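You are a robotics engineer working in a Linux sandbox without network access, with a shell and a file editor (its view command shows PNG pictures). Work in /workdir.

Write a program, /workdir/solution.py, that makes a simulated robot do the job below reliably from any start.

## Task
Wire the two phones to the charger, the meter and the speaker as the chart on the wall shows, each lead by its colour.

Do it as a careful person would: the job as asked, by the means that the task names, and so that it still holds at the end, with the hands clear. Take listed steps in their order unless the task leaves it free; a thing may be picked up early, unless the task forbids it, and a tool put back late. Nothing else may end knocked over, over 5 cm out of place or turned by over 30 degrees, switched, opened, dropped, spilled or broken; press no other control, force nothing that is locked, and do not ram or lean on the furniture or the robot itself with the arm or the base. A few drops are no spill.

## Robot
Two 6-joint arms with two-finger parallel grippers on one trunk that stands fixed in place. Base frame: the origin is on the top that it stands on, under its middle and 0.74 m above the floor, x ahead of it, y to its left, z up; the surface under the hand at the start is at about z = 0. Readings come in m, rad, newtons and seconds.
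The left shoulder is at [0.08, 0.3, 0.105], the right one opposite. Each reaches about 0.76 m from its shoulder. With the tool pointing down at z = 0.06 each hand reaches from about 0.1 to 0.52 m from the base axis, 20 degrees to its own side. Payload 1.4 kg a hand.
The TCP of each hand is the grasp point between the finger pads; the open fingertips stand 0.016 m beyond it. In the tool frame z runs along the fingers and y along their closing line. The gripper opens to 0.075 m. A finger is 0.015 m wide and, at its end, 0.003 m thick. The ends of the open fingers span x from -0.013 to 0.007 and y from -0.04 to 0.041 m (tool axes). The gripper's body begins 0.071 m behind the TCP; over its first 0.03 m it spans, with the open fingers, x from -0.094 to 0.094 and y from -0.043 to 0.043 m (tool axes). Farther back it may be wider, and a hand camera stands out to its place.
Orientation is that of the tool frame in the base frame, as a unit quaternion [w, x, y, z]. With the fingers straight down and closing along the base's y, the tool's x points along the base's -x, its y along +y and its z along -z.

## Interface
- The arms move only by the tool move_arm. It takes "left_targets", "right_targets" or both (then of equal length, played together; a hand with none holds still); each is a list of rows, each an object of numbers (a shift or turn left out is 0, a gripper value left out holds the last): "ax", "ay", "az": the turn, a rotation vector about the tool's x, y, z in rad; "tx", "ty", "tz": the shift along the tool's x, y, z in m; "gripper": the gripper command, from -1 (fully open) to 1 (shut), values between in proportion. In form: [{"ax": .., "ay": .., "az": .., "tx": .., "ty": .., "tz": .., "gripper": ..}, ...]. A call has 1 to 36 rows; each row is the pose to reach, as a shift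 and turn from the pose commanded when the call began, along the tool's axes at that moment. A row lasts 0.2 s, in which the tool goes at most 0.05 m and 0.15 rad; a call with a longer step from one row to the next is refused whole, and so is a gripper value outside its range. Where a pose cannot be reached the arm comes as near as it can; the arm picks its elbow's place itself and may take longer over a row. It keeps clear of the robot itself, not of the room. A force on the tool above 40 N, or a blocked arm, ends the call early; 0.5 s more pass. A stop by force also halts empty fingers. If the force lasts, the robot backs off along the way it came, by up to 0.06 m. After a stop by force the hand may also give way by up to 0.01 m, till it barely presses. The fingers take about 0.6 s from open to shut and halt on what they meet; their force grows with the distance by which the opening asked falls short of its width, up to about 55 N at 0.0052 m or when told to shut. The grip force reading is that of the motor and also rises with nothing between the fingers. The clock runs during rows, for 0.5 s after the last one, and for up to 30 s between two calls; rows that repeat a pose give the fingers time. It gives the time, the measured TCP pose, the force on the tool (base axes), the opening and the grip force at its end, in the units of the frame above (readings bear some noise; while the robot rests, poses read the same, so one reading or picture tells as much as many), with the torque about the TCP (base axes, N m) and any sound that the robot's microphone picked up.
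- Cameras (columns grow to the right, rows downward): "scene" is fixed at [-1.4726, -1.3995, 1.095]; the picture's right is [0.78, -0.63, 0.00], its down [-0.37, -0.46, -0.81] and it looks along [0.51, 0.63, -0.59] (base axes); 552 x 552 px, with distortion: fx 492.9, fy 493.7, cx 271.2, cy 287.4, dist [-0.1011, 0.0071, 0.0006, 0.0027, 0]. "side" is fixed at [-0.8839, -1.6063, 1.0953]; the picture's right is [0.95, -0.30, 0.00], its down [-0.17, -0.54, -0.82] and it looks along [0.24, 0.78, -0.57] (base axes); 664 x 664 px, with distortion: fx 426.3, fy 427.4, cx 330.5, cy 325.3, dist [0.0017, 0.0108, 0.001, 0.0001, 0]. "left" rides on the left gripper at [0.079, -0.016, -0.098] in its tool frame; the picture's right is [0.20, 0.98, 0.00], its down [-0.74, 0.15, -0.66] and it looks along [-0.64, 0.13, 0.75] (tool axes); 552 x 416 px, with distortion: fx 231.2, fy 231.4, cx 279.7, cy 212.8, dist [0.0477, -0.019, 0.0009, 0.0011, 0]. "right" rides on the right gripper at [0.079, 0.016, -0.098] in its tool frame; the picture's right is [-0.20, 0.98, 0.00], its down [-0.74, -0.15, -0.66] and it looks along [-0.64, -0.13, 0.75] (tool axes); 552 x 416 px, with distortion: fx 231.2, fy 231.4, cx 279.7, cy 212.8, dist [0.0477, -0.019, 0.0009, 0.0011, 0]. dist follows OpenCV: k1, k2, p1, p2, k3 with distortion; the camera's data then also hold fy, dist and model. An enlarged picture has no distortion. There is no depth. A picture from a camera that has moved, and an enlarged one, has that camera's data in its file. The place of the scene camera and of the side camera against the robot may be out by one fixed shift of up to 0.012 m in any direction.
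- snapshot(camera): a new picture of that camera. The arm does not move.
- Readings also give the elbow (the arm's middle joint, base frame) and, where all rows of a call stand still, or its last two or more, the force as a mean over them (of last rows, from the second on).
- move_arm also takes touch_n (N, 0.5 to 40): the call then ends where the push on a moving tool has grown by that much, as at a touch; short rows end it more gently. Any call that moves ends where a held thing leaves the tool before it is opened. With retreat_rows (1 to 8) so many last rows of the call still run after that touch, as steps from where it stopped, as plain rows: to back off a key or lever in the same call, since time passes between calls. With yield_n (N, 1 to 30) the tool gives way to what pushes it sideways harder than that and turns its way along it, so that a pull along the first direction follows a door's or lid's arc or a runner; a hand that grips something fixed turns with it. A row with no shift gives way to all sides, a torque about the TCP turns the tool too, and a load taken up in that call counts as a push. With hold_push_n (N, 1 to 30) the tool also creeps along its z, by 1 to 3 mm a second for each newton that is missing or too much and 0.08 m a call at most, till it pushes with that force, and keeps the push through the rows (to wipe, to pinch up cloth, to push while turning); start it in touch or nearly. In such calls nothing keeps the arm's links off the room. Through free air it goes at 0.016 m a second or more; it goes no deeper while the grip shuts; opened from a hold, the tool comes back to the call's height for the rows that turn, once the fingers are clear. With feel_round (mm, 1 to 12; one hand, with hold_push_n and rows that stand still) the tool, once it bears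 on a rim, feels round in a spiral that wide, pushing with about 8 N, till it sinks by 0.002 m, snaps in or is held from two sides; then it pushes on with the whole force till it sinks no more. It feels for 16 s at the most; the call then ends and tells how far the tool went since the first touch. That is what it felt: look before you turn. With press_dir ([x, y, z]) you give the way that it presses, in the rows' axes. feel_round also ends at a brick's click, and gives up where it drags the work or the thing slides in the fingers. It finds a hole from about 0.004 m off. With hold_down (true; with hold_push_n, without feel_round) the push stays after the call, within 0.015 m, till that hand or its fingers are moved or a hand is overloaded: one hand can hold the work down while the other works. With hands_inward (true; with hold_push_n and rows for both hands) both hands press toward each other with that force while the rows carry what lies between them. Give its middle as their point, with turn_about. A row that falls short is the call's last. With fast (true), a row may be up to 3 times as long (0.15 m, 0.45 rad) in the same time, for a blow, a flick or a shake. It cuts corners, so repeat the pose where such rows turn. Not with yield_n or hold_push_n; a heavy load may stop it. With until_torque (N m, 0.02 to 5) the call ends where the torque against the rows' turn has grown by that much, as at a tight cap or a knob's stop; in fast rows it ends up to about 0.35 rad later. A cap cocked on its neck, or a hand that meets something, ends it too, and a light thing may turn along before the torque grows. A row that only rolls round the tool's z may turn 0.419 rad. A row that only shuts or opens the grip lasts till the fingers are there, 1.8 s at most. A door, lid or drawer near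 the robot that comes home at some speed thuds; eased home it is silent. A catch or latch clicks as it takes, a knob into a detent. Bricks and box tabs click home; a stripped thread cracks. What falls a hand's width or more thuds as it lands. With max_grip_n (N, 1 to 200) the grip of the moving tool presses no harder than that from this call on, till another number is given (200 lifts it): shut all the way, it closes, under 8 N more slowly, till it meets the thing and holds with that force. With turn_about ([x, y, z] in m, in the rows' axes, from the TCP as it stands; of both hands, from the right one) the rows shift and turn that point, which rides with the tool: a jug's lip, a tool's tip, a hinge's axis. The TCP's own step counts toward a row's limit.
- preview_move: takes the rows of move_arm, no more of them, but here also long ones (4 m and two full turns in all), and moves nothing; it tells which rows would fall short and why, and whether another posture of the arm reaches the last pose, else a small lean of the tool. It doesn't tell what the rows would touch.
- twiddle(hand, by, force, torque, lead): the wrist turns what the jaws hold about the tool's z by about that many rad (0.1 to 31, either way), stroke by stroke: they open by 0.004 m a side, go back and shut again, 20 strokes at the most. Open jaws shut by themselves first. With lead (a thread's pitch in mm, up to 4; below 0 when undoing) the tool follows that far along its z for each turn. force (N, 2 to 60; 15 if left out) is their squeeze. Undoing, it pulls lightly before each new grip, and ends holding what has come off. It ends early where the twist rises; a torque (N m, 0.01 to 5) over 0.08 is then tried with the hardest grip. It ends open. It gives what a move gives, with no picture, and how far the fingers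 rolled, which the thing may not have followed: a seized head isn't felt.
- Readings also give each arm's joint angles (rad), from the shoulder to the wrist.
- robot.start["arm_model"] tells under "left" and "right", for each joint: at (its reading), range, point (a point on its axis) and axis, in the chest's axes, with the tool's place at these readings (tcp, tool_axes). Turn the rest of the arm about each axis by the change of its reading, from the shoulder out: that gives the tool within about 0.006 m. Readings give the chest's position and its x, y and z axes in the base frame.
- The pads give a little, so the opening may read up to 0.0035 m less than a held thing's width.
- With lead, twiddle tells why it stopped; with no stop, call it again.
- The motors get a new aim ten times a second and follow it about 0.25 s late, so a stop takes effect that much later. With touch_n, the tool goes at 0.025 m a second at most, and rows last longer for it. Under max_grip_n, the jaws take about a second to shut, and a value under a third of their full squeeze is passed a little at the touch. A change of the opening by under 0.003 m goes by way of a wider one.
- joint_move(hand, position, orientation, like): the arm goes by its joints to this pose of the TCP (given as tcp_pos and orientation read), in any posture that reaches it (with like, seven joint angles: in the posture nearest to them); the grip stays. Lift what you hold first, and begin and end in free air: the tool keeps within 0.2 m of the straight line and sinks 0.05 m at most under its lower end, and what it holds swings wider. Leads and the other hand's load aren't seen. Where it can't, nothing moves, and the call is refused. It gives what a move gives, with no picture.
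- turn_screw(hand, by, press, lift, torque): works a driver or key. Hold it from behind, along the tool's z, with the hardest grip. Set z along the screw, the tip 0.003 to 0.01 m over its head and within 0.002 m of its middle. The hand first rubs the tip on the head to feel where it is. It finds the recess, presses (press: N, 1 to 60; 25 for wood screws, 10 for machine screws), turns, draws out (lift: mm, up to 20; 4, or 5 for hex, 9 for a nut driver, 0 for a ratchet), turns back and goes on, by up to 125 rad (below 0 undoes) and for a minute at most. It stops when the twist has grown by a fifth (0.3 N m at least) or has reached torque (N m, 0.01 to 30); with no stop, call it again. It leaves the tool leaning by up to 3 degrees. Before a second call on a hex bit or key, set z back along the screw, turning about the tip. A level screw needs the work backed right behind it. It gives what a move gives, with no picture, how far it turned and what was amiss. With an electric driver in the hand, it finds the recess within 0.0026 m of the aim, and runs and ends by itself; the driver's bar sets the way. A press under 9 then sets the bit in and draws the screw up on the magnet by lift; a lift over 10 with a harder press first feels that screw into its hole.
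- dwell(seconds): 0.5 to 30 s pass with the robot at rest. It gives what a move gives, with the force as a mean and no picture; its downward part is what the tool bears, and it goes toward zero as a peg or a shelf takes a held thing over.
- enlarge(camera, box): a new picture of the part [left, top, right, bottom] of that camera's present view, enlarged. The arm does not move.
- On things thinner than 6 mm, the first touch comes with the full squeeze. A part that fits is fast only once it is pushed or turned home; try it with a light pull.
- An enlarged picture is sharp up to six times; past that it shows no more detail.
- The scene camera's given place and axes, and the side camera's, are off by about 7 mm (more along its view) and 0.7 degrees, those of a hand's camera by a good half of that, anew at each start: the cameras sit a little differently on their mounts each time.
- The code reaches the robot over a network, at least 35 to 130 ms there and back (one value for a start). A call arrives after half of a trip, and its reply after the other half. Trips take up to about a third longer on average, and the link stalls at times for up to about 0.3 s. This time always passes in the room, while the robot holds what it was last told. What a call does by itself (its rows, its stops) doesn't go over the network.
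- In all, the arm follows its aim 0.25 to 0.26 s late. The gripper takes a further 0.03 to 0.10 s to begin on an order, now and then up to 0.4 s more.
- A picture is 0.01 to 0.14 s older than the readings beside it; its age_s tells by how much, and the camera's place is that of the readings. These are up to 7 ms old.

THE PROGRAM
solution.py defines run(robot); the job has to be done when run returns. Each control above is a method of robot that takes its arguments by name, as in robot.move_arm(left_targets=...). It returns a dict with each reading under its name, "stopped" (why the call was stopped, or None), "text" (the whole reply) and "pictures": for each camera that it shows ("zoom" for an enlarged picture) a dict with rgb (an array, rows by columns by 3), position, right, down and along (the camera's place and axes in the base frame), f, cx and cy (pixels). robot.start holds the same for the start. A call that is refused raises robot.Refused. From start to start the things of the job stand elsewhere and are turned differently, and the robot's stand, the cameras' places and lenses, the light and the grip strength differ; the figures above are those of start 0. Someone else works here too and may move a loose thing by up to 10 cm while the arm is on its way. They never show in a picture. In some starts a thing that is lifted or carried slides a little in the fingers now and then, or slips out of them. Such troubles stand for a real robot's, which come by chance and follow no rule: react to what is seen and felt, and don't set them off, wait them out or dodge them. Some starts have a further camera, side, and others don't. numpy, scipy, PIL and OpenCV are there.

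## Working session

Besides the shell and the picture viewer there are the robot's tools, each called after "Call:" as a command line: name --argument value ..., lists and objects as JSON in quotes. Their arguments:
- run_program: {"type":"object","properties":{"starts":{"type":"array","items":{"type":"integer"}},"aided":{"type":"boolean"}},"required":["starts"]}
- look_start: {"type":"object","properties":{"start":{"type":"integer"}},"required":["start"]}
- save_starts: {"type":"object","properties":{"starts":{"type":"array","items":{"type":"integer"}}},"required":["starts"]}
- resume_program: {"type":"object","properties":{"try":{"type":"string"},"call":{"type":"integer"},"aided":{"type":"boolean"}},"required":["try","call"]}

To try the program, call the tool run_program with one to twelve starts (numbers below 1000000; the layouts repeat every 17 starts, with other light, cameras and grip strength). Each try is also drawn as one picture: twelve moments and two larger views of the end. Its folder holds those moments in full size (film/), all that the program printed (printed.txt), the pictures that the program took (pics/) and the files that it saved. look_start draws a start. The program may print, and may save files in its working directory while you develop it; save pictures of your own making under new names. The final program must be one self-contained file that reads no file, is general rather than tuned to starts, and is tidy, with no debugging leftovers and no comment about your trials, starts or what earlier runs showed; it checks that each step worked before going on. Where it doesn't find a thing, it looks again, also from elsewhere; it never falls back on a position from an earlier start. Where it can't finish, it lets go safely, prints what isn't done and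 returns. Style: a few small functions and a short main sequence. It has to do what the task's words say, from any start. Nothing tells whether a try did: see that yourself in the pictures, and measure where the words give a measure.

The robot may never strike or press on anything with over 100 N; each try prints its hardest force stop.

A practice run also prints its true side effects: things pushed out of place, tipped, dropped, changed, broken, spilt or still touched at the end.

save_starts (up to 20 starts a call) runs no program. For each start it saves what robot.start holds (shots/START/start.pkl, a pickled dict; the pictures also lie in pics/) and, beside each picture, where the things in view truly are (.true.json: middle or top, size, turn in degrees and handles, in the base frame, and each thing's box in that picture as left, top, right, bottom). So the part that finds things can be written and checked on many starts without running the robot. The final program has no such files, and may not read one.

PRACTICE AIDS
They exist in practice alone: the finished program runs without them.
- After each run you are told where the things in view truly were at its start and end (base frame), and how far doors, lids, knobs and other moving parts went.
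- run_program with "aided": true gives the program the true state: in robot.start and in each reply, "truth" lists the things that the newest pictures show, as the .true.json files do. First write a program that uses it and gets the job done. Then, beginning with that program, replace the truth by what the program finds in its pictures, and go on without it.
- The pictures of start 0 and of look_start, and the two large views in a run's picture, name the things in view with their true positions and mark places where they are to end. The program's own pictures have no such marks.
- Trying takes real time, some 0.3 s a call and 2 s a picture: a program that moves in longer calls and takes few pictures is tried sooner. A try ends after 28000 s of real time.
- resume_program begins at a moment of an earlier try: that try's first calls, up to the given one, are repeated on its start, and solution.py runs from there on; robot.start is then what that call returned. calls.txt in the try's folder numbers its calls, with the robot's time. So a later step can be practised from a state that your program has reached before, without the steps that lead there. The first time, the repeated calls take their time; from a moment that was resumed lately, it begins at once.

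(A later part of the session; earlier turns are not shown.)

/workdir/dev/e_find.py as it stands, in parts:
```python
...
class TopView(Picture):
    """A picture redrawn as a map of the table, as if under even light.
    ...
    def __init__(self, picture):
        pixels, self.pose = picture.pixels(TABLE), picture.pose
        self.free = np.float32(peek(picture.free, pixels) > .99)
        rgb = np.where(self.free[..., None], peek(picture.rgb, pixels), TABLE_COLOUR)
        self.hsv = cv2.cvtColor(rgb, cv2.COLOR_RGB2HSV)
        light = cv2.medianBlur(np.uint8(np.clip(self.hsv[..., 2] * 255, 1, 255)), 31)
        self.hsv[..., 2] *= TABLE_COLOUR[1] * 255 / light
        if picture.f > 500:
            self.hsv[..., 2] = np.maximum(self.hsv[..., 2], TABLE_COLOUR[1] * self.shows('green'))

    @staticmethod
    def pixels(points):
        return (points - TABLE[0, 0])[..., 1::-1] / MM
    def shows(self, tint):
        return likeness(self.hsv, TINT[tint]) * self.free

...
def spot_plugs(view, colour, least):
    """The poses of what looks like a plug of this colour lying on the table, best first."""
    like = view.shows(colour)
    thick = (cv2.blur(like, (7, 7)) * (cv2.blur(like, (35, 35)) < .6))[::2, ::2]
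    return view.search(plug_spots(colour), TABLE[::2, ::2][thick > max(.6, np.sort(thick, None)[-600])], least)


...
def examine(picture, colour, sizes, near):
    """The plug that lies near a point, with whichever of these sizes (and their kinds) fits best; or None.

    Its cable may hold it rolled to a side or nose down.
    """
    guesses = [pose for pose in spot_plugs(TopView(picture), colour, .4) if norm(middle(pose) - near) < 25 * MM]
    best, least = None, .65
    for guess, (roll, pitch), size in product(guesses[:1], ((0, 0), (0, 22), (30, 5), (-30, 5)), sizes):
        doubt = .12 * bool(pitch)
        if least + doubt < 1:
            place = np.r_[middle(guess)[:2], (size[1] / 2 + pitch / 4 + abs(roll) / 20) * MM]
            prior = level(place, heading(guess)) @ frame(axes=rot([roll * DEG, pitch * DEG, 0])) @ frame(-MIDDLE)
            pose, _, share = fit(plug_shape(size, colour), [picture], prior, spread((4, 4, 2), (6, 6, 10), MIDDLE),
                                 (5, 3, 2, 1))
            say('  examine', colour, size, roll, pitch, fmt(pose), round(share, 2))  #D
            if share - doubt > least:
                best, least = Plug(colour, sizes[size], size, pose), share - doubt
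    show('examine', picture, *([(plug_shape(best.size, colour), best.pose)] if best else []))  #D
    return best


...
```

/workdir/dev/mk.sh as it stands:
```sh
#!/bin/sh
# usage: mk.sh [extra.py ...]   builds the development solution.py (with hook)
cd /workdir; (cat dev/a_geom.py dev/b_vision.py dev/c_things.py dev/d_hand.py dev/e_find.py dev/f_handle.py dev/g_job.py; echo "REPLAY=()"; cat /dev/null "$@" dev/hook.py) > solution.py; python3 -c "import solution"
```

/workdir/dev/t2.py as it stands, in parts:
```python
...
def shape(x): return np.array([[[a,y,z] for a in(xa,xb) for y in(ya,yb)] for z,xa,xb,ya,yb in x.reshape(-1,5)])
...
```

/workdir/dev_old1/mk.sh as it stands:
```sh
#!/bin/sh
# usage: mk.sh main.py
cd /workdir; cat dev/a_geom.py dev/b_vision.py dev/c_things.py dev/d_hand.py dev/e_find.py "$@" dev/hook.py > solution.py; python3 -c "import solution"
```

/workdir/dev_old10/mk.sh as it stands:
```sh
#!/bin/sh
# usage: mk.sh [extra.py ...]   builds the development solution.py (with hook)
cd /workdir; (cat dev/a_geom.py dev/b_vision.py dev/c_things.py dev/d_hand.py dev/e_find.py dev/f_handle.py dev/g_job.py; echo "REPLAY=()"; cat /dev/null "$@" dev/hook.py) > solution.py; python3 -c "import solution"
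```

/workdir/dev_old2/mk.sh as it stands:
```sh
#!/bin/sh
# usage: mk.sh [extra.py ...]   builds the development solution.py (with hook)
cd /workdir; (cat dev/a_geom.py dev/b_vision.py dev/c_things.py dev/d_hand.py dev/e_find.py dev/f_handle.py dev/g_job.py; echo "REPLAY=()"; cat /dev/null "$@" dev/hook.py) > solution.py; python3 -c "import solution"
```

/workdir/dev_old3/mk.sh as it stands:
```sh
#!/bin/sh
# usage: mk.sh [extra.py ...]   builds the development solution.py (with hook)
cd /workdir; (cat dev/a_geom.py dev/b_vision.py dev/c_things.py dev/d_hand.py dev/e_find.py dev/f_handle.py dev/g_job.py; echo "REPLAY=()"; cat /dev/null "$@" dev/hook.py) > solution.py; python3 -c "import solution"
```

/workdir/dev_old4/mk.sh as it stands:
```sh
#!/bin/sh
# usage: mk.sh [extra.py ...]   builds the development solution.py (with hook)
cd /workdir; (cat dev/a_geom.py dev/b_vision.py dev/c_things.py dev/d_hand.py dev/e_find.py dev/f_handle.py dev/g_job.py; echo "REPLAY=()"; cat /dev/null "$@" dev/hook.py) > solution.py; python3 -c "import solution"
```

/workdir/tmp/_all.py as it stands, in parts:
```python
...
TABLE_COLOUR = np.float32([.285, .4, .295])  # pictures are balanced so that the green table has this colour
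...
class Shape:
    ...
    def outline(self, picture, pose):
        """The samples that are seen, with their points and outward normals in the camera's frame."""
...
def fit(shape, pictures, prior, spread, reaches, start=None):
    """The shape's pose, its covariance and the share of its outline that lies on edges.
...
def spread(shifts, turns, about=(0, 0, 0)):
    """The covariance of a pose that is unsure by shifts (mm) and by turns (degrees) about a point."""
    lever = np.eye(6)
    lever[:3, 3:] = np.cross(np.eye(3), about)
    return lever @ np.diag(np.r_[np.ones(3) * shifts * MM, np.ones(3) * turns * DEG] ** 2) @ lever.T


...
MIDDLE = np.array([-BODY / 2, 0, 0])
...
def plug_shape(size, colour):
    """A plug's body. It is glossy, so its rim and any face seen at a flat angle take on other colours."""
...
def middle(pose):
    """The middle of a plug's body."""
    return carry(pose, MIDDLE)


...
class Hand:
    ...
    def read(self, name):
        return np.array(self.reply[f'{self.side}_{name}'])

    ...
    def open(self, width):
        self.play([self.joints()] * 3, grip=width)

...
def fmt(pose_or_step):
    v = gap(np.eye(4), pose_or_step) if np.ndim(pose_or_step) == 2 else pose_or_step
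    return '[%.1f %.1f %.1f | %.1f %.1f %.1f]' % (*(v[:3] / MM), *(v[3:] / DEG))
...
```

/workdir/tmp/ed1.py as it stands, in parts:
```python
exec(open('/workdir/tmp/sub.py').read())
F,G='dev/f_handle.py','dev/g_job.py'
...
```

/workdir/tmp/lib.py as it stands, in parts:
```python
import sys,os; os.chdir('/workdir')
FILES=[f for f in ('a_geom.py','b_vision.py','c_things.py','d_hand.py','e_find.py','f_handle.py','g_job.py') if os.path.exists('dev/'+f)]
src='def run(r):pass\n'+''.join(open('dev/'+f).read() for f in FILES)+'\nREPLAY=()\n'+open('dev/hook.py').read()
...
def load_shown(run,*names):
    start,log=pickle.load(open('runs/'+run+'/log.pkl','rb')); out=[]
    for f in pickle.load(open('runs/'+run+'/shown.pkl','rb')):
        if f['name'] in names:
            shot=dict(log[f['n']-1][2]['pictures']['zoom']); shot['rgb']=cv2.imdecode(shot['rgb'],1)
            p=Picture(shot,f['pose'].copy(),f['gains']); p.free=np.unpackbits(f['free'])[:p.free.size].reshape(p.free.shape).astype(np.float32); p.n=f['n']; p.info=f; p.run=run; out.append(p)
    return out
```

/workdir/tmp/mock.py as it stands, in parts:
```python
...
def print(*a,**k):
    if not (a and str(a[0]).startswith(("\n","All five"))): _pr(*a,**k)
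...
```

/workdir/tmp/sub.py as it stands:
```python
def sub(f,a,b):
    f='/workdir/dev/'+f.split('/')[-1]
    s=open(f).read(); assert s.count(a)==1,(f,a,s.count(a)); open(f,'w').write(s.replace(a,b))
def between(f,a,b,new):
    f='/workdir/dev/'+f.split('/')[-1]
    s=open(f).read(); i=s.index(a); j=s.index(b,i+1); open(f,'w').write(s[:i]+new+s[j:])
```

```bash
cd /workdir && cat > tmp/ed.py <<'EOF'
exec(open('/workdir/tmp/sub.py').read())
sub('e_find.py','''        light = cv2.medianBlur(np.uint8(np.clip(self.hsv[..., 2] * 255, 1, 255)), 31)
        self.hsv[..., 2] *= TABLE_COLOUR[1] * 255 / light
        if picture.f > 500:
            self.hsv[..., 2] = np.maximum(self.hsv[..., 2], TABLE_COLOUR[1] * self.shows('green'))
''','''        if picture.f > 500:
            self.hsv[..., 2] = np.maximum(self.hsv[..., 2], TABLE_COLOUR[1] * self.shows('green'))
        light = cv2.medianBlur(np.uint8(np.clip(self.hsv[..., 2] * 255, 1, 255)), 51)
        self.hsv[..., 2] *= TABLE_COLOUR[1] * 255 / light
''')
sub('e_find.py','''            pose, _, share = fit(plug_shape(size, colour), [picture], prior, spread((4, 4, 2), (6, 6, 10), MIDDLE),
                                 (5, 3, 2, 1))
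            say('  examine', colour, size, roll, pitch, fmt(pose), round(share, 2))  #D
            if share - doubt > least:
''','''            shape = plug_shape(size, colour)
            pose, _, share = fit(shape, [picture], prior, spread((4, 4, 2), (6, 6, 10), MIDDLE), (5, 3, 2, 1))
            say('  examine', colour, size, roll, pitch, fmt(pose), len(shape.outline(picture, pose)[0]), round(share, 2))  #D
            if share - doubt > least and len(shape.outline(picture, pose)[0]) > 40:
''')
EOF
python3 tmp/ed.py; cat > tmp/dark11.py <<'EOF'
exec(open('/workdir/tmp/lib.py').read())
L=[]
say=lambda*a:L.append((a[-2],float(a[-1]))); show=lambda*a:None
for r in ('034_start49','018_start13','018_start5','018_start6','018_start9'):
  for p in load_shown(r,'examine'):
    g=spot_plugs(TopView(p),'black',.4)
    if not g: continue
    L.clear(); e=examine(p,'black',{(10,10):'jack'},middle(g[0])); print(p.n,L[:1] if e else L,bool(e),end='; ')
  print()
EOF
python3 tmp/dark11.py
```

```text
70 [(80, 1.0)] True; 72 [(51, 1.0)] True; 76 [(80, 1.0)] True; 80 [(92, 0.92)] True; 81 [(92, 0.89)] True; 85 [(80, 0.14), (80, 0.13), (86, 0.05), (79, 0.16)] False; 86 [(76, 0.38), (92, 0.25), (85, 0.3), (85, 0.45)] False; 90 [(92, 0.87)] True; 91 [(92, 0.91)] True; 94 [(82, 1.0)] True; 95 [(82, 1.0)] True; 99 [(92, 0.87)] True; 100 [(92, 0.93)] True; 103 [(80, 1.0)] True; 105 [(85, 0.99)] True; 111 [(81, 1.0)] True; 112 [(81, 1.0)] True; 120 [(92, 0.93)] True; 121 [(92, 0.89)] True; 124 [(82, 1.0)] True; 125 [(82, 1.0)] True; 130 [(80, 0.14), (64, 0.09), (86, 0.05), (79, 0.16)] False; 131 [(92, 0.04), (85, 0.07), (87, 0.19), (79, 0.3)] False; 134 [(92, 0.91)] True; 135 [(92, 0.85)] True; 138 [(80, 1.0)] True; 141 [(92, 0.84)] True; 142 [(92, 0.91)] True; 149 [(92, 0.91)] True; 153 [(81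, 1.0)] True; 156 [(86, 0.99)] True; 162 [(81, 1.0)] True; 163 [(81, 1.0)] True; 167 [(80, 1.0)] True; 172 [(92, 0.9)] True; 173 [(92, 0.92)] True; 176 [(82, 1.0)] True; 177 [(82, 1.0)] True; 183 [(92, 0.93)] True; 184 [(92, 0.87)] True; 187 [(80, 1.0)] True; 201 [(72, 0.42), (65, 0.39), (65, 0.63), (62, 0.6)] False; 202 [(81, 0.99)] True; 206 [(53, 0.55), (55, 0.55), (48, 0.62), (51, 0.38)] False; 208 [(84, 1.0)] True; 224 [(83, 0.94)] True; 225 [(83, 1.0)] True; 227 [(83, 1.0)] True; 261 [(82, 0.96)] True; 263 [(83, 1.0)] True; 
32 [(81, 0.99)] True; 33 [(80, 1.0)] True; 51 [(85, 1.0)] True; 52 [(81, 0.57), (68, 0.72), (80, 0.65), (86, 0.52)] False; 
32 [(86, 0.99)] True; 33 [(81, 0.99)] True; 51 [(83, 0.99)] True; 52 [(81, 0.54), (81, 0.62), (80, 0.68), (84, 0.59)] False; 
32 [(84, 0.96)] True; 39 [(83, 0.73)] True; 51 [(81, 0.95)] True; 52 [(84, 0.99)] True; 64 [(82, 0.98)] True; 65 [(84, 1.0)] True; 77 [(81, 0.98)] True; 78 [(84, 0.99)] True; 90 [(81, 0.98)] True; 91 [(84, 0.99)] True; 
32 [(81, 0.96)] True; 33 [(83, 1.0)] True; 51 [(81, 0.77)] True; 52 [(85, 0.99)] True; 70 [(83, 0.94)] True; 79 [(71, 0.38), (70, 0.38), (75, 0.45), (73, 0.37)] False; 80 [(81, 0.44), (83, 0.45), (85, 0.32), (81, 0.38)] False; 81 [(58, 0.31), (47, 0.4), (53, 0.28), (50, 0.32)] False; 88 [(79, 0.99)] True; 106 [(80, 1.0)] True; 107 [(83, 1.0)] True; 125 [(82, 0.99)] True; 134 [(70, 0.37), (71, 0.35), (78, 0.43), (72, 0.37)] False; 135 [(82, 0.41), (82, 0.43), (82, 0.32), (79, 0.42)] False; 136 [(62, 0.61), (60, 0.67), (65, 0.65), (58, 0.67)] False; 145 [(81, 0.99)] True; 
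```

```bash
cd /workdir && sh dev/mk.sh
```

```text
(no output)
```

Call:
run_program --starts '[170,171,172,173,174,175,177,178,182,183,184,186]'

```text
start 170: the program ran to its end; ended at 874 s after 604 calls; force stops 0; side effects: none; picture: runs/035_start170/film.png
truly, at the start (base frame, m): black lead middle [0.278, 0.228, 0.002]; black plug middle [0.386, 0.232, 0.005], turned -102.0 degrees; black plug middle [0.374, 0.179, 0.005], turned -102.0 degrees; orange lead middle [0.263, 0.038, 0.002]; orange plug middle [0.35, 0.099, 0.005], turned -70.0 degrees; red lead middle [0.308, -0.079, 0.003]; red plug middle [0.413, -0.07, 0.006], turned -72.0 degrees; purple lead middle [0.187, -0.07, 0.002]; blue lead middle [0.271, -0.258, 0.002]; blue plug middle [0.375, -0.25, 0.004], turned -101.0 degrees; blue plug middle [0.367, -0.303, 0.005], turned -101.0 degrees; pink phone middle [0.531, -0.263, 0.038], turned -90.0 degrees; test speaker middle [0.499, 0.175, 0.066], turned -90.0 degrees; red swivel cap middle [0.308, -0.38, 0.007], turned -90.0 degrees; charge meter middle [0.494, -0.166, 0.052], turned -90.0 degrees; guide disc middle [0.46, -0.435, 0.009], turned -90.0 degrees
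truly, at the end (base frame, m): black lead middle [0.352, 0.127, 0.021]; black plug middle [0.454, 0.155, 0.046], turned -90.0 degrees; black plug middle [0.454, 0.097, 0.038], turned -90.0 degrees; orange lead middle [0.353, -0.114, 0.024]; orange plug middle [0.452, -0.082, 0.046], turned -90.0 degrees; orange plug middle [0.45, -0.146, 0.046], turned -90.0 degrees; red lead middle [0.361, 0.097, 0.027]; purple lead middle [0.352, -0.223, 0.022]; purple plug middle [0.452, -0.186, 0.046], turned -90.0 degrees; purple plug middle [0.45, -0.263, 0.038], turned -90.0 degrees; blue lead middle [0.353, 0.017, 0.022]; blue plug middle [0.45, 0.07, 0.038], turned -90.0 degrees; blue plug middle [0.452, -0.04, 0.046], turned -90.0 degrees; purple swivel cap middle [0.308, -0.428, 0.007], turned -90.0 degrees; blue swivel cap middle [0.26, -0.428, 0.007], turned -90.0 degrees; red swivel cap middle [0.308, -0.38, 0.007], turned -90.0 degrees
                                                                                                                                                                                                                                                                                                                                                                                                                                                                                                                                                                                                                                                                                                                                                                                                                                                                                                                                                                                                                                                                                                                                                                                                                                                                                                                                                                                                                                                                                                        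                                                                                                                                                                                                                                                                                                                                                                                                                                                                                                                                                                                                                                                                                                                                                                                                                                                                                                                                                                                                                                                                                          .

start 171: the program ran to its end; ended at 899 s after 670 calls; force stops 0; side effects: none; picture: runs/035_start171/film.png
truly, at the start (base frame, m): black lead middle [0.18, 0.291, 0.002]; black plug middle [0.288, 0.297, 0.005], turned -101.0 degrees; black plug middle [0.278, 0.244, 0.005], turned -101.0 degrees; orange lead middle [0.27, 0.152, 0.004]; orange plug middle [0.357, 0.213, 0.005], turned -70.0 degrees; orange plug middle [0.374, 0.162, 0.004], turned -70.0 degrees; red lead middle [0.252, 0.093, 0.002]; red plug middle [0.358, 0.1, 0.006], turned -101.0 degrees; red plug middle [0.348, 0.047, 0.006], turned -101.0 degrees; purple lead middle [0.254, -0.025, 0.002]; purple plug middle [0.359, -0.037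, 0.005], turned -111.0 degrees; purple plug middle [0.339, -0.087, 0.004], turned -111.0 degrees; blue lead middle [0.254, -0.23, 0.002]; blue plug middle [0.342, -0.172, 0.004], turned -72.0 degrees; blue plug middle [0.36, -0.223, 0.005], turned -72.0 degrees; test speaker middle [0.499, 0.275, 0.066], turned -90.0 degrees
truly, at the end (base frame, m): black lead middle [0.361, 0.204, 0.024]; black plug middle [0.454, 0.255, 0.046], turned -90.0 degrees; black plug middle [0.454, 0.197, 0.038], turned -90.0 degrees; orange lead middle [0.353, -0.012, 0.024]; orange plug middle [0.452, 0.018, 0.046], turned -90.0 degrees; orange plug middle [0.45, -0.046, 0.046], turned -90.0 degrees; red lead middle [0.362, 0.198, 0.024]; red plug middle [0.452, 0.295, 0.046], turned -90.0 degrees; red plug middle [0.452, 0.102, 0.046], turned -91.0 degrees; purple lead middle [0.352, -0.122, 0.022]; purple plug middle [0.452, -0.086, 0.046], turned -90.0 degrees; purple plug middle [0.45, -0.163, 0.038], turned -90.0 degrees; blue lead middle [0.353, 0.116, 0.022]; blue plug middle [0.45, 0.17, 0.038], turned -90.0 degrees; blue plug middle [0.452, 0.06, 0.046], turned -90.0 degrees; orange swivel cap middle [0.26, -0.376, 0.007], turned -90.0 degrees
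                                                                                                                                                                                                                                                                                                                                                                                                                                                                                                                                                                                                                                                                                                                                                                                                                                                                                                                                                                                                                                                                                                                                                                                                                                                                                                                                                                                                                                                                                                                                                                                                                                                                                                                                                                                                                                                                                                                                                                                                                                                                                                                                                                                                                                                                                                                                                                                                                                                                                                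                                                                                                  .

start 172: the program ran to its end; ended at 767 s after 565 calls; force stops 0; side effects: none; picture: runs/035_start172/film.png
truly, at the start (base frame, m): black lead middle [0.298, 0.386, 0.002]; black plug middle [0.404, 0.365, 0.005], turned -116.0 degrees; black plug middle [0.381, 0.316, 0.005], turned -116.0 degrees; orange lead middle [0.307, 0.206, 0.002]; orange plug middle [0.406, 0.244, 0.005], turned -84.0 degrees; orange plug middle [0.411, 0.19, 0.004], turned -84.0 degrees; red lead middle [0.241, 0.119, 0.002]; red plug middle [0.348, 0.123, 0.006], turned -103.0 degrees; red plug middle [0.336, 0.07, 0.006], turned -103.0 degrees; purple lead middle [0.292, 0.038, 0.002]; purple plug middle [0.4, 0.031, 0.005], turned -114.0 degrees; purple plug middle [0.377, -0.018, 0.004], turned -114.0 degrees; blue lead middle [0.206, -0.087, 0.002]; blue plug middle [0.31, -0.081, 0.004], turned -102.0 degrees; test speaker middle [0.499, 0.325, 0.066], turned -90.0 degrees; lock knob middle [0.365, -0.33, 0.009], turned -90.0 degrees
truly, at the end (base frame, m): black lead middle [0.352, 0.276, 0.021]; black plug middle [0.454, 0.305, 0.046], turned -90.0 degrees; black plug middle [0.454, 0.247, 0.038], turned -90.0 degrees; orange lead middle [0.353, 0.037, 0.024]; orange plug middle [0.452, 0.068, 0.046], turned -90.0 degrees; orange plug middle [0.45, 0.004, 0.046], turned -90.0 degrees; red lead middle [0.361, 0.249, 0.027]; red plug middle [0.451, 0.344, 0.046], turned -89.0 degrees; red plug middle [0.452, 0.152, 0.046], turned -90.0 degrees; purple lead middle [0.352, -0.08, 0.022]; purple plug middle [0.452, -0.036, 0.046], turned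 -90.0 degrees; purple plug middle [0.45, -0.113, 0.038], turned -90.0 degrees; blue lead middle [0.353, 0.162, 0.022]; blue plug middle [0.45, 0.22, 0.038], turned -90.0 degrees; orange swivel cap middle [0.26, -0.326, 0.007], turned -90.0 degrees; green swivel cap middle [0.308, -0.326, 0.007], turned -90.0 degrees
                                                                                                                                                                                                                                                                                                                                                                                                                                                                                                                                                                                                                                                                                                                                                                                                                                                                                                                                                                                                                                                                                                                                                                                                                                                                                                                                                                                                                                                                                                                                                                                                                                                                                                                                                                                                                                                                                                                                                                                                                                                                                                                                                                 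                                                                                                                                                                                                                                                                                                                                                                                                                                 .

start 173: the program ran to its end; ended at 734 s after 551 calls; force stops 0; side effects: none; picture: runs/035_start173/film.png
truly, at the start (base frame, m): black lead middle [0.277, 0.187, 0.002]; black plug middle [0.368, 0.224, 0.005], turned -67.0 degrees; black plug middle [0.389, 0.174, 0.005], turned -67.0 degrees; orange lead middle [0.217, 0.134, 0.002]; orange plug middle [0.322, 0.138, 0.005], turned -103.0 degrees; orange plug middle [0.309, 0.085, 0.004], turned -103.0 degrees; red lead middle [0.293, 0.033, 0.002]; red plug middle [0.393, 0.067, 0.006], turned -86.0 degrees; red plug middle [0.397, 0.014, 0.006], turned -86.0 degrees; purple lead middle [0.289, -0.091, 0.002]; purple plug middle [0.392, -0.07, 0.005], turned -93.0 degrees; purple plug middle [0.388, -0.124, 0.004], turned -93.0 degrees; blue lead middle [0.216, -0.229, 0.002]; blue plug middle [0.297, -0.163, 0.004], turned -66.0 degrees; blue plug middle [0.32, -0.212, 0.005], turned -66.0 degrees; test speaker middle [0.499, 0.225, 0.066], turned -90.0 degrees
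truly, at the end (base frame, m): black lead middle [0.358, 0.203, 0.021]; black plug middle [0.454, 0.205, 0.046], turned -90.0 degrees; black plug middle [0.454, 0.147, 0.038], turned -90.0 degrees; orange lead middle [0.353, -0.063, 0.024]; orange plug middle [0.452, -0.032, 0.046], turned -90.0 degrees; orange plug middle [0.45, -0.096, 0.046], turned -90.0 degrees; red lead middle [0.362, 0.148, 0.025]; red plug middle [0.452, 0.245, 0.046], turned -90.0 degrees; red plug middle [0.452, 0.052, 0.046], turned -90.0 degrees; purple lead middle [0.352, -0.174, 0.022]; purple plug middle [0.452, -0.136, 0.046], turned -90.0 degrees; purple plug middle [0.45, -0.213, 0.038], turned -90.0 degrees; blue lead middle [0.353, 0.066, 0.022]; blue plug middle [0.45, 0.12, 0.037], turned -90.0 degrees; blue plug middle [0.452, 0.01, 0.046], turned -90.0 degrees; orange swivel cap middle [0.26, -0.426, 0.007], turned -90.0 degrees
                                                                                                                                                                                                                                                                                                                                                                                                                                                                                                                                                                                                                                                                                                                                                                                                                                                                                                                                                                                                                                                                                                                                                                                                                                                                                                                                                                                                                                                                                                                       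                                                                                                                                                                                                                                                                                                                                                                                                                                                                                                                                                                                                                                                                                                                                                                                                                                                                                                                                                                                                                                                                           .

start 174: the program ran to its end; ended at 783 s after 590 calls; force stops 0; side effects: none; picture: runs/035_start174/film.png
truly, at the start (base frame, m): black lead middle [0.182, 0.202, 0.002]; orange lead middle [0.283, 0.109, 0.002]; orange plug middle [0.374, 0.164, 0.005], turned -74.0 degrees; orange plug middle [0.387, 0.111, 0.004], turned -74.0 degrees; red lead middle [0.237, 0.015, 0.002]; red plug middle [0.34, 0.041, 0.006], turned -90.0 degrees; red plug middle [0.34, -0.013, 0.006], turned -90.0 degrees; purple lead middle [0.276, -0.109, 0.003]; purple plug middle [0.375, -0.069, 0.005], turned -84.0 degrees; purple plug middle [0.38, -0.123, 0.004], turned -84.0 degrees; blue lead middle [0.197, -0.127, 0.002];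 blue plug middle [0.3, -0.107, 0.004], turned -94.0 degrees; test speaker middle [0.499, 0.225, 0.066], turned -90.0 degrees; red swivel cap middle [0.308, -0.33, 0.007], turned -90.0 degrees; guide disc middle [0.46, -0.385, 0.009], turned -90.0 degrees; purple swivel cap middle [0.308, -0.378, 0.007], turned -90.0 degrees
truly, at the end (base frame, m): black lead middle [0.351, 0.179, 0.021]; black plug middle [0.454, 0.205, 0.046], turned -90.0 degrees; black plug middle [0.453, 0.147, 0.038], turned -90.0 degrees; orange lead middle [0.353, -0.064, 0.024]; orange plug middle [0.452, -0.032, 0.046], turned -90.0 degrees; orange plug middle [0.45, -0.096, 0.046], turned -90.0 degrees; red lead middle [0.361, 0.148, 0.027]; red plug middle [0.452, 0.245, 0.046], turned -90.0 degrees; red plug middle [0.452, 0.052, 0.046], turned -91.0 degrees; purple lead middle [0.352, -0.172, 0.022]; purple plug middle [0.452, -0.136, 0.046], turned -90.0 degrees; purple plug middle [0.45, -0.213, 0.038], turned -90.0 degrees; blue lead middle [0.37, 0.076, 0.027]; blue plug middle [0.449, 0.12, 0.037], turned 90.0 degrees; orange swivel cap middle [0.26, -0.426, 0.007], turned -90.0 degrees; blue swivel cap middle [0.26, -0.378, 0.007], turned -90.0 degrees
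                                                                                                                                                                                                                                                                                                                                                                                                                                                                                                                                                                                                                                                                                                                                                                                                                                                                                                                                                                                                                                                                                                                                                                                                                                                                                                                                                                                                                                                                                                                                                                                                                                                                                                                                                                                                                                                                                                                                                                                                                                                                                                                                                                                                                                                                                                                                                                                                                                                                                                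                                                                                                  .

start 175: the program ran to its end; ended at 800 s after 602 calls; force stops 0; side effects: none; picture: runs/035_start175/film.png
truly, at the start (base frame, m): black lead middle [0.286, 0.201, 0.002]; black plug middle [0.392, 0.18, 0.005], turned -115.0 degrees; black plug middle [0.369, 0.132, 0.005], turned -115.0 degrees; orange lead middle [0.29, 0.037, 0.002]; orange plug middle [0.372, 0.078, 0.005], turned -58.0 degrees; orange plug middle [0.399, 0.031, 0.004], turned -58.0 degrees; red lead middle [0.234, -0.022, 0.002]; red plug middle [0.339, -0.01, 0.006], turned -98.0 degrees; red plug middle [0.332, -0.063, 0.006], turned -98.0 degrees; purple lead middle [0.304, -0.177, 0.002]; purple plug middle [0.4, -0.143, 0.005], turned -77.0 degrees; purple plug middle [0.411, -0.196, 0.004], turned -77.0 degrees; blue lead middle [0.205, -0.24, 0.002]; blue plug middle [0.307, -0.217, 0.004], turned -92.0 degrees; blue plug middle [0.306, -0.271, 0.005], turned -92.0 degrees; pink phone middle [0.531, -0.263, 0.038], turned -90.0 degrees
truly, at the end (base frame, m): black lead middle [0.352, 0.129, 0.022]; black plug middle [0.454, 0.155, 0.046], turned -90.0 degrees; black plug middle [0.454, 0.097, 0.037], turned -90.0 degrees; orange lead middle [0.357, -0.094, 0.024]; orange plug middle [0.452, -0.082, 0.046], turned -90.0 degrees; orange plug middle [0.45, -0.146, 0.046], turned -90.0 degrees; red lead middle [0.36, 0.099, 0.028]; red plug middle [0.452, 0.195, 0.046], turned -90.0 degrees; red plug middle [0.452, 0.002, 0.046], turned -91.0 degrees; purple lead middle [0.353, -0.211, 0.022]; purple plug middle [0.451, -0.187, 0.046], turned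 -90.0 degrees; purple plug middle [0.45, -0.263, 0.037], turned -90.0 degrees; blue lead middle [0.409, -0.025, 0.042]; blue plug middle [0.45, 0.07, 0.037], turned -90.0 degrees; blue plug middle [0.452, -0.04, 0.046], turned -90.0 degrees; blue swivel cap middle [0.26, -0.428, 0.007], turned -90.0 degrees
                                                                                                                                                                                                                                                                                                                                                                                                                                                                                                                                                                                                                                                                                                                                                                                                                                                                                                                                                                                                                                                                                                                                                                                                                                                                                                                                                                                                                                                                                                                                                                                                                                                                                                                                                                                                                                                                                                                                                                                                                                                                                                                                                                          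                                                                                                                                                                                                                                                                                                                                                                                                                        .

start 177: the program ran to its end; ended at 1255 s after 901 calls; force stops 2, the hardest at 40 N; side effects: ts speaker tipped; picture: runs/035_start177/film.png
truly, at the start (base frame, m): black lead middle [0.193, 0.275, 0.003]; black plug middle [0.301, 0.287, 0.005], turned -99.0 degrees; orange lead middle [0.299, 0.226, 0.002]; orange plug middle [0.404, 0.235, 0.005], turned -100.0 degrees; orange plug middle [0.394, 0.182, 0.004], turned -100.0 degrees; red lead middle [0.283, 0.055, 0.003]; red plug middle [0.365, 0.121, 0.006], turned -68.0 degrees; red plug middle [0.39, 0.072, 0.006], turned -67.0 degrees; purple lead middle [0.26, 0.03, 0.003]; blue lead middle [0.285, -0.111, 0.002]; blue plug middle [0.387, -0.089, 0.004], turned -93.0 degrees; blue plug middle [0.385, -0.143, 0.005], turned -93.0 degrees; test speaker middle [0.499, 0.325, 0.066], turned -90.0 degrees; lock knob middle [0.365, -0.33, 0.009], turned -90.0 degrees; guide disc middle [0.46, -0.285, 0.009], turned -90.0 degrees; purple swivel cap middle [0.308, -0.278, 0.007], turned -90.0 degrees
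truly, at the end (base frame, m): black lead middle [0.342, 0.212, 0.022]; black plug middle [0.378, 0.224, 0.062], turned -42.0 degrees; orange lead middle [0.353, 0.035, 0.024]; orange plug middle [0.451, 0.067, 0.046], turned -90.0 degrees; orange plug middle [0.45, 0.004, 0.046], turned -90.0 degrees; red lead middle [0.291, 0.176, 0.022]; red plug middle [0.377, 0.223, 0.023], turned 11.0 degrees; red plug middle [0.312, 0.219, 0.006], turned -23.0 degrees; purple lead middle [0.352, -0.073, 0.021]; purple plug middle [0.45, -0.113, 0.038], turned -90.0 degrees; blue lead middle [0.351, 0.158, 0.023]; blue plug middle [0.45, 0.219, 0.037], turned -89.0 degrees; blue plug middle [0.448, 0.11, 0.045], turned -91.0 degrees; orange swivel cap middle [0.26, -0.326, 0.007], turned -90.0 degrees; green swivel cap middle [0.308, -0.326, 0.007], turned -90.0 degrees; lock knob middle [0.365, -0.33, 0.009], turned -90.0 degrees
                                                                                                                                                                                                                                                                                                                                                                                                                                                                                                                                                                                                                                                                                                                                                                                                                                                                                                                                                                                                                                                                                                                                                                                                                                                                                                                                                                                                                                                                                                                      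                                                                                                                                                                                                                                                                                                                                                                                                                                                                                                                                                                                                                                                                                                                                                                                                                                                                                                                                                                                                                                                                            .

start 178: the program ran to its end; ended at 784 s after 577 calls; force stops 0; side effects: none; picture: runs/035_start178/film.png
truly, at the start (base frame, m): black lead middle [0.283, 0.241, 0.002]; black plug middle [0.388, 0.266, 0.005], turned -91.0 degrees; black plug middle [0.387, 0.212, 0.005], turned -91.0 degrees; orange lead middle [0.271, 0.151, 0.002]; orange plug middle [0.376, 0.166, 0.005], turned -97.0 degrees; orange plug middle [0.369, 0.112, 0.004], turned -97.0 degrees; red lead middle [0.291, -0.025, 0.003]; purple lead middle [0.286, -0.079, 0.003]; purple plug middle [0.389, -0.099, 0.005], turned -108.0 degrees; purple plug middle [0.369, -0.138, 0.004], turned -112.0 degrees; blue lead middle [0.325, -0.278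, 0.002]; blue plug middle [0.421, -0.237, 0.004], turned -82.0 degrees; blue plug middle [0.43, -0.291, 0.005], turned -82.0 degrees; test speaker middle [0.499, 0.225, 0.066], turned -90.0 degrees; red swivel cap middle [0.308, -0.33, 0.007], turned -90.0 degrees; guide disc middle [0.46, -0.385, 0.009], turned -90.0 degrees
truly, at the end (base frame, m): black lead middle [0.352, 0.17, 0.02]; black plug middle [0.454, 0.205, 0.046], turned -90.0 degrees; black plug middle [0.454, 0.147, 0.038], turned -90.0 degrees; orange lead middle [0.353, -0.063, 0.024]; orange plug middle [0.452, -0.032, 0.046], turned -90.0 degrees; orange plug middle [0.45, -0.096, 0.046], turned -90.0 degrees; red lead middle [0.361, 0.15, 0.026]; purple lead middle [0.352, -0.176, 0.021]; purple plug middle [0.452, -0.136, 0.046], turned -90.0 degrees; purple plug middle [0.45, -0.213, 0.038], turned -90.0 degrees; blue lead middle [0.353, 0.068, 0.022]; blue plug middle [0.45, 0.12, 0.038], turned -90.0 degrees; blue plug middle [0.452, 0.01, 0.046], turned -90.0 degrees; orange swivel cap middle [0.26, -0.426, 0.007], turned -90.0 degrees; blue swivel cap middle [0.26, -0.378, 0.007], turned -90.0 degrees; green swivel cap middle [0.308, -0.426, 0.007], turned -90.0 degrees
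                                                                                                                                                                                                                                                                                                                                                                                                                                                                                                                                                                                                                                                                                                                                                                                                                                                                                                                                                                                                                                                                                                                                                                                                                                                                                                                                                                                                                                                                                                                                                                                                                                                                                                                                                                                                                                                                                                                                                                                                                                                                                                                                                                                                                                                                                                                                                                                                                                                                                                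                                                                                                  .

start 182: the program ran to its end; ended at 1076 s after 751 calls; force stops 0; side effects: none; picture: runs/035_start182/film.png
truly, at the start (base frame, m): black lead middle [0.227, 0.231, 0.002]; black plug middle [0.316, 0.272, 0.005], turned -66.0 degrees; black plug middle [0.341, 0.226, 0.005], turned -62.0 degrees; orange plug middle [0.256, 0.138, 0.011], turned 37.0 degrees; red lead middle [0.24, 0.166, 0.004]; red plug middle [0.339, 0.163, 0.006], turned -108.0 degrees; red plug middle [0.338, 0.117, 0.006], turned -109.0 degrees; purple lead middle [0.157, 0.004, 0.003]; purple plug middle [0.254, 0.057, 0.005], turned -74.0 degrees; purple plug middle [0.257, 0.004, 0.004], turned -75.0 degrees; blue lead middle [0.106, -0.069, 0.003]; blue plug middle [0.205, -0.069, 0.004], turned -104.0 degrees; blue plug middle [0.203, -0.118, 0.005], turned -104.0 degrees; test speaker middle [0.449, 0.275, 0.066], turned -90.0 degrees; guide disc middle [0.41, -0.335, 0.009], turned -90.0 degrees; lock knob middle [0.315, -0.38, 0.009], turned -90.0 degrees
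truly, at the end (base frame, m): black lead middle [0.307, 0.251, 0.021]; black plug middle [0.404, 0.255, 0.046], turned -90.0 degrees; black plug middle [0.404, 0.196, 0.037], turned -90.0 degrees; orange lead middle [0.307, -0.016, 0.025]; orange plug middle [0.401, -0.047, 0.042], turned 91.0 degrees; red lead middle [0.311, 0.199, 0.025]; red plug middle [0.402, 0.295, 0.046], turned -90.0 degrees; red plug middle [0.402, 0.102, 0.046], turned -90.0 degrees; purple lead middle [0.302, -0.128, 0.019]; purple plug middle [0.402, -0.087, 0.043], turned -88.0 degrees; purple plug middle [0.4, -0.163, 0.037], turned -90.0 degrees; blue lead middle [0.317, 0.114, 0.027]; blue plug middle [0.4, 0.169, 0.038], turned 90.0 degrees; blue plug middle [0.401, 0.06, 0.046], turned 90.0 degrees; green swivel cap middle [0.258, -0.376, 0.007], turned -90.0 degrees; lock knob middle [0.315, -0.38, 0.009], turned -90.0 degrees
                                                                                                                                                                                                                                                                                                                                                                                                                                                                                                                                                                                                                                                                                                                                                                                                                                                                                                                                                                                                                                                                                                                                                                                                                                                                                                                                                                                                                                                                                                                             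                                                                                                                                                                                                                                                                                                                                                                                                                                                                                                                                                                                                                                                                                                                                                                                                                                                                                                                                                                                                                                                                     .

start 183: the program ran to its end; ended at 807 s after 582 calls; force stops 0; side effects: none; picture: runs/035_start183/film.png
truly, at the start (base frame, m): black lead middle [0.301, 0.293, 0.002]; black plug middle [0.403, 0.259, 0.005], turned -123.0 degrees; black plug middle [0.374, 0.213, 0.005], turned -123.0 degrees; orange lead middle [0.253, 0.078, 0.003]; orange plug middle [0.355, 0.136, 0.005], turned -70.0 degrees; orange plug middle [0.344, 0.074, 0.004], turned -69.0 degrees; red lead middle [0.256, 0.006, 0.003]; purple lead middle [0.295, -0.106, 0.002]; purple plug middle [0.397, -0.078, 0.005], turned -89.0 degrees; purple plug middle [0.397, -0.132, 0.004], turned -89.0 degrees; blue lead middle [0.254, -0.189, 0.002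]; blue plug middle [0.358, -0.186, 0.004], turned -103.0 degrees; blue plug middle [0.347, -0.239, 0.005], turned -103.0 degrees; test speaker middle [0.499, 0.225, 0.066], turned -90.0 degrees; red swivel cap middle [0.308, -0.33, 0.007], turned -90.0 degrees; guide disc middle [0.46, -0.385, 0.009], turned -90.0 degrees
truly, at the end (base frame, m): black lead middle [0.357, 0.174, 0.027]; black plug middle [0.454, 0.205, 0.046], turned -90.0 degrees; black plug middle [0.454, 0.147, 0.037], turned -90.0 degrees; orange lead middle [0.353, -0.063, 0.024]; orange plug middle [0.452, -0.032, 0.046], turned -90.0 degrees; orange plug middle [0.45, -0.096, 0.046], turned -90.0 degrees; red lead middle [0.363, 0.147, 0.027]; purple lead middle [0.352, -0.172, 0.022]; purple plug middle [0.451, -0.136, 0.046], turned -90.0 degrees; purple plug middle [0.45, -0.213, 0.038], turned -90.0 degrees; blue lead middle [0.353, 0.066, 0.022]; blue plug middle [0.45, 0.12, 0.038], turned -90.0 degrees; blue plug middle [0.452, 0.01, 0.046], turned -90.0 degrees; orange swivel cap middle [0.26, -0.426, 0.007], turned -90.0 degrees; blue swivel cap middle [0.26, -0.378, 0.007], turned -90.0 degrees; green swivel cap middle [0.308, -0.426, 0.007], turned -90.0 degrees
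                                                                                                                                                                                                                                                                                                                                                                                                                                                                                                                                                                                                                                                                                                                                                                                                                                                                                                                                                                                                                                                                                                                                                                                                                                                                                                                                                                                                                                                                                                                                                                                                                                                                                                                                                                                                                                                                                                                                                                                                                                                                                                                                                                                                                                                                                                                                                                                                                                                                                                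                                                                                                  .

start 184: the program ran to its end; ended at 776 s after 563 calls; force stops 0; side effects: none; picture: runs/035_start184/film.png
truly, at the start (base frame, m): black lead middle [0.283, 0.219, 0.002]; black plug middle [0.371, 0.282, 0.005], turned -69.0 degrees; black plug middle [0.391, 0.232, 0.005], turned -69.0 degrees; orange lead middle [0.273, 0.18, 0.002]; orange plug middle [0.372, 0.143, 0.005], turned -125.0 degrees; orange plug middle [0.339, 0.099, 0.004], turned -126.0 degrees; red lead middle [0.296, 0.094, 0.002]; red plug middle [0.402, 0.084, 0.006], turned -111.0 degrees; red plug middle [0.383, 0.033, 0.006], turned -110.0 degrees; purple lead middle [0.29, -0.1, 0.002]; purple plug middle [0.392, -0.072, 0.005], turned -89.0 degrees; purple plug middle [0.391, -0.126, 0.004], turned -89.0 degrees; blue lead middle [0.222, -0.168, 0.002]; blue plug middle [0.326, -0.162, 0.004], turned -102.0 degrees; blue plug middle [0.316, -0.215, 0.005], turned -102.0 degrees; test speaker middle [0.499, 0.225, 0.066], turned -90.0 degrees
truly, at the end (base frame, m): black lead middle [0.361, 0.158, 0.024]; black plug middle [0.454, 0.205, 0.046], turned -90.0 degrees; black plug middle [0.454, 0.147, 0.038], turned -90.0 degrees; orange lead middle [0.353, -0.063, 0.024]; orange plug middle [0.452, -0.032, 0.046], turned -90.0 degrees; orange plug middle [0.45, -0.096, 0.046], turned -90.0 degrees; red lead middle [0.361, 0.149, 0.024]; red plug middle [0.452, 0.245, 0.046], turned -90.0 degrees; red plug middle [0.452, 0.052, 0.046], turned -91.0 degrees; purple lead middle [0.352, -0.172, 0.022]; purple plug middle [0.452, -0.136, 0.046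], turned -90.0 degrees; purple plug middle [0.45, -0.213, 0.038], turned -90.0 degrees; blue lead middle [0.353, 0.067, 0.022]; blue plug middle [0.45, 0.12, 0.038], turned -90.0 degrees; blue plug middle [0.452, 0.01, 0.046], turned -90.0 degrees; orange swivel cap middle [0.26, -0.426, 0.007], turned -90.0 degrees
                                                                                                                                                                                                                                                                                                                                                                                                                                                                                                                                                                                                                                                                                                                                                                                                                                                                                                                                                                                                                                                                                                                                                                                                                                                                                                                                                                                                                                                                                                                                                                                                                                                                                                                                                                                                                                                                                                                                                                                                                                                                                                                                                                 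                                                                                                                                                                                                                                                                                                                                                                                                                                 .

start 186: the program ran to its end; ended at 780 s after 571 calls; force stops 0; side effects: none; picture: runs/035_start186/film.png
truly, at the start (base frame, m): black lead middle [0.305, 0.296, 0.002]; black plug middle [0.407, 0.261, 0.005], turned -124.0 degrees; black plug middle [0.377, 0.216, 0.005], turned -124.0 degrees; orange lead middle [0.267, 0.128, 0.002]; orange plug middle [0.373, 0.131, 0.005], turned -103.0 degrees; orange plug middle [0.36, 0.079, 0.004], turned -103.0 degrees; red lead middle [0.255, -0.077, 0.003]; red plug middle [0.319, 0.008, 0.006], turned -52.0 degrees; purple lead middle [0.317, -0.104, 0.003]; purple plug middle [0.412, -0.06, 0.005], turned -81.0 degrees; purple plug middle [0.421, -0.113, 0.004], turned -81.0 degrees; blue lead middle [0.275, -0.286, 0.002]; blue plug middle [0.366, -0.243, 0.004], turned -72.0 degrees; blue plug middle [0.384, -0.294, 0.005], turned -72.0 degrees; test speaker middle [0.499, 0.225, 0.066], turned -90.0 degrees; red swivel cap middle [0.308, -0.33, 0.007], turned -90.0 degrees
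truly, at the end (base frame, m): black lead middle [0.352, 0.179, 0.021]; black plug middle [0.454, 0.205, 0.046], turned -90.0 degrees; black plug middle [0.454, 0.147, 0.038], turned -90.0 degrees; orange lead middle [0.353, -0.062, 0.024]; orange plug middle [0.452, -0.032, 0.046], turned -90.0 degrees; orange plug middle [0.45, -0.096, 0.046], turned -90.0 degrees; red lead middle [0.37, 0.143, 0.03]; red plug middle [0.452, 0.052, 0.046], turned -120.0 degrees; red plug middle [0.452, 0.245, 0.046], turned -90.0 degrees; purple lead middle [0.352, -0.173, 0.022]; purple plug middle [0.451, -0.136, 0.046], turned -90.0 degrees; purple plug middle [0.45, -0.213, 0.038], turned -90.0 degrees; blue lead middle [0.354, 0.074, 0.022]; blue plug middle [0.45, 0.12, 0.037], turned -90.0 degrees; blue plug middle [0.452, 0.01, 0.046], turned -90.0 degrees; orange swivel cap middle [0.26, -0.426, 0.007], turned -90.0 degrees
                                                                                                                                                                                                                                                                                                                                                                                                                                                                                                                                                                                                                                                                                                                                                                                                                                                                                                                                                                                                                                                                                                                                                                                                                                                                                                                                                                                                                                                                                                                        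                                                                                                                                                                                                                                                                                                                                                                                                                                                                                                                                                                                                                                                                                                                                                                                                                                                                                                                                                                                                                                                                          .
```

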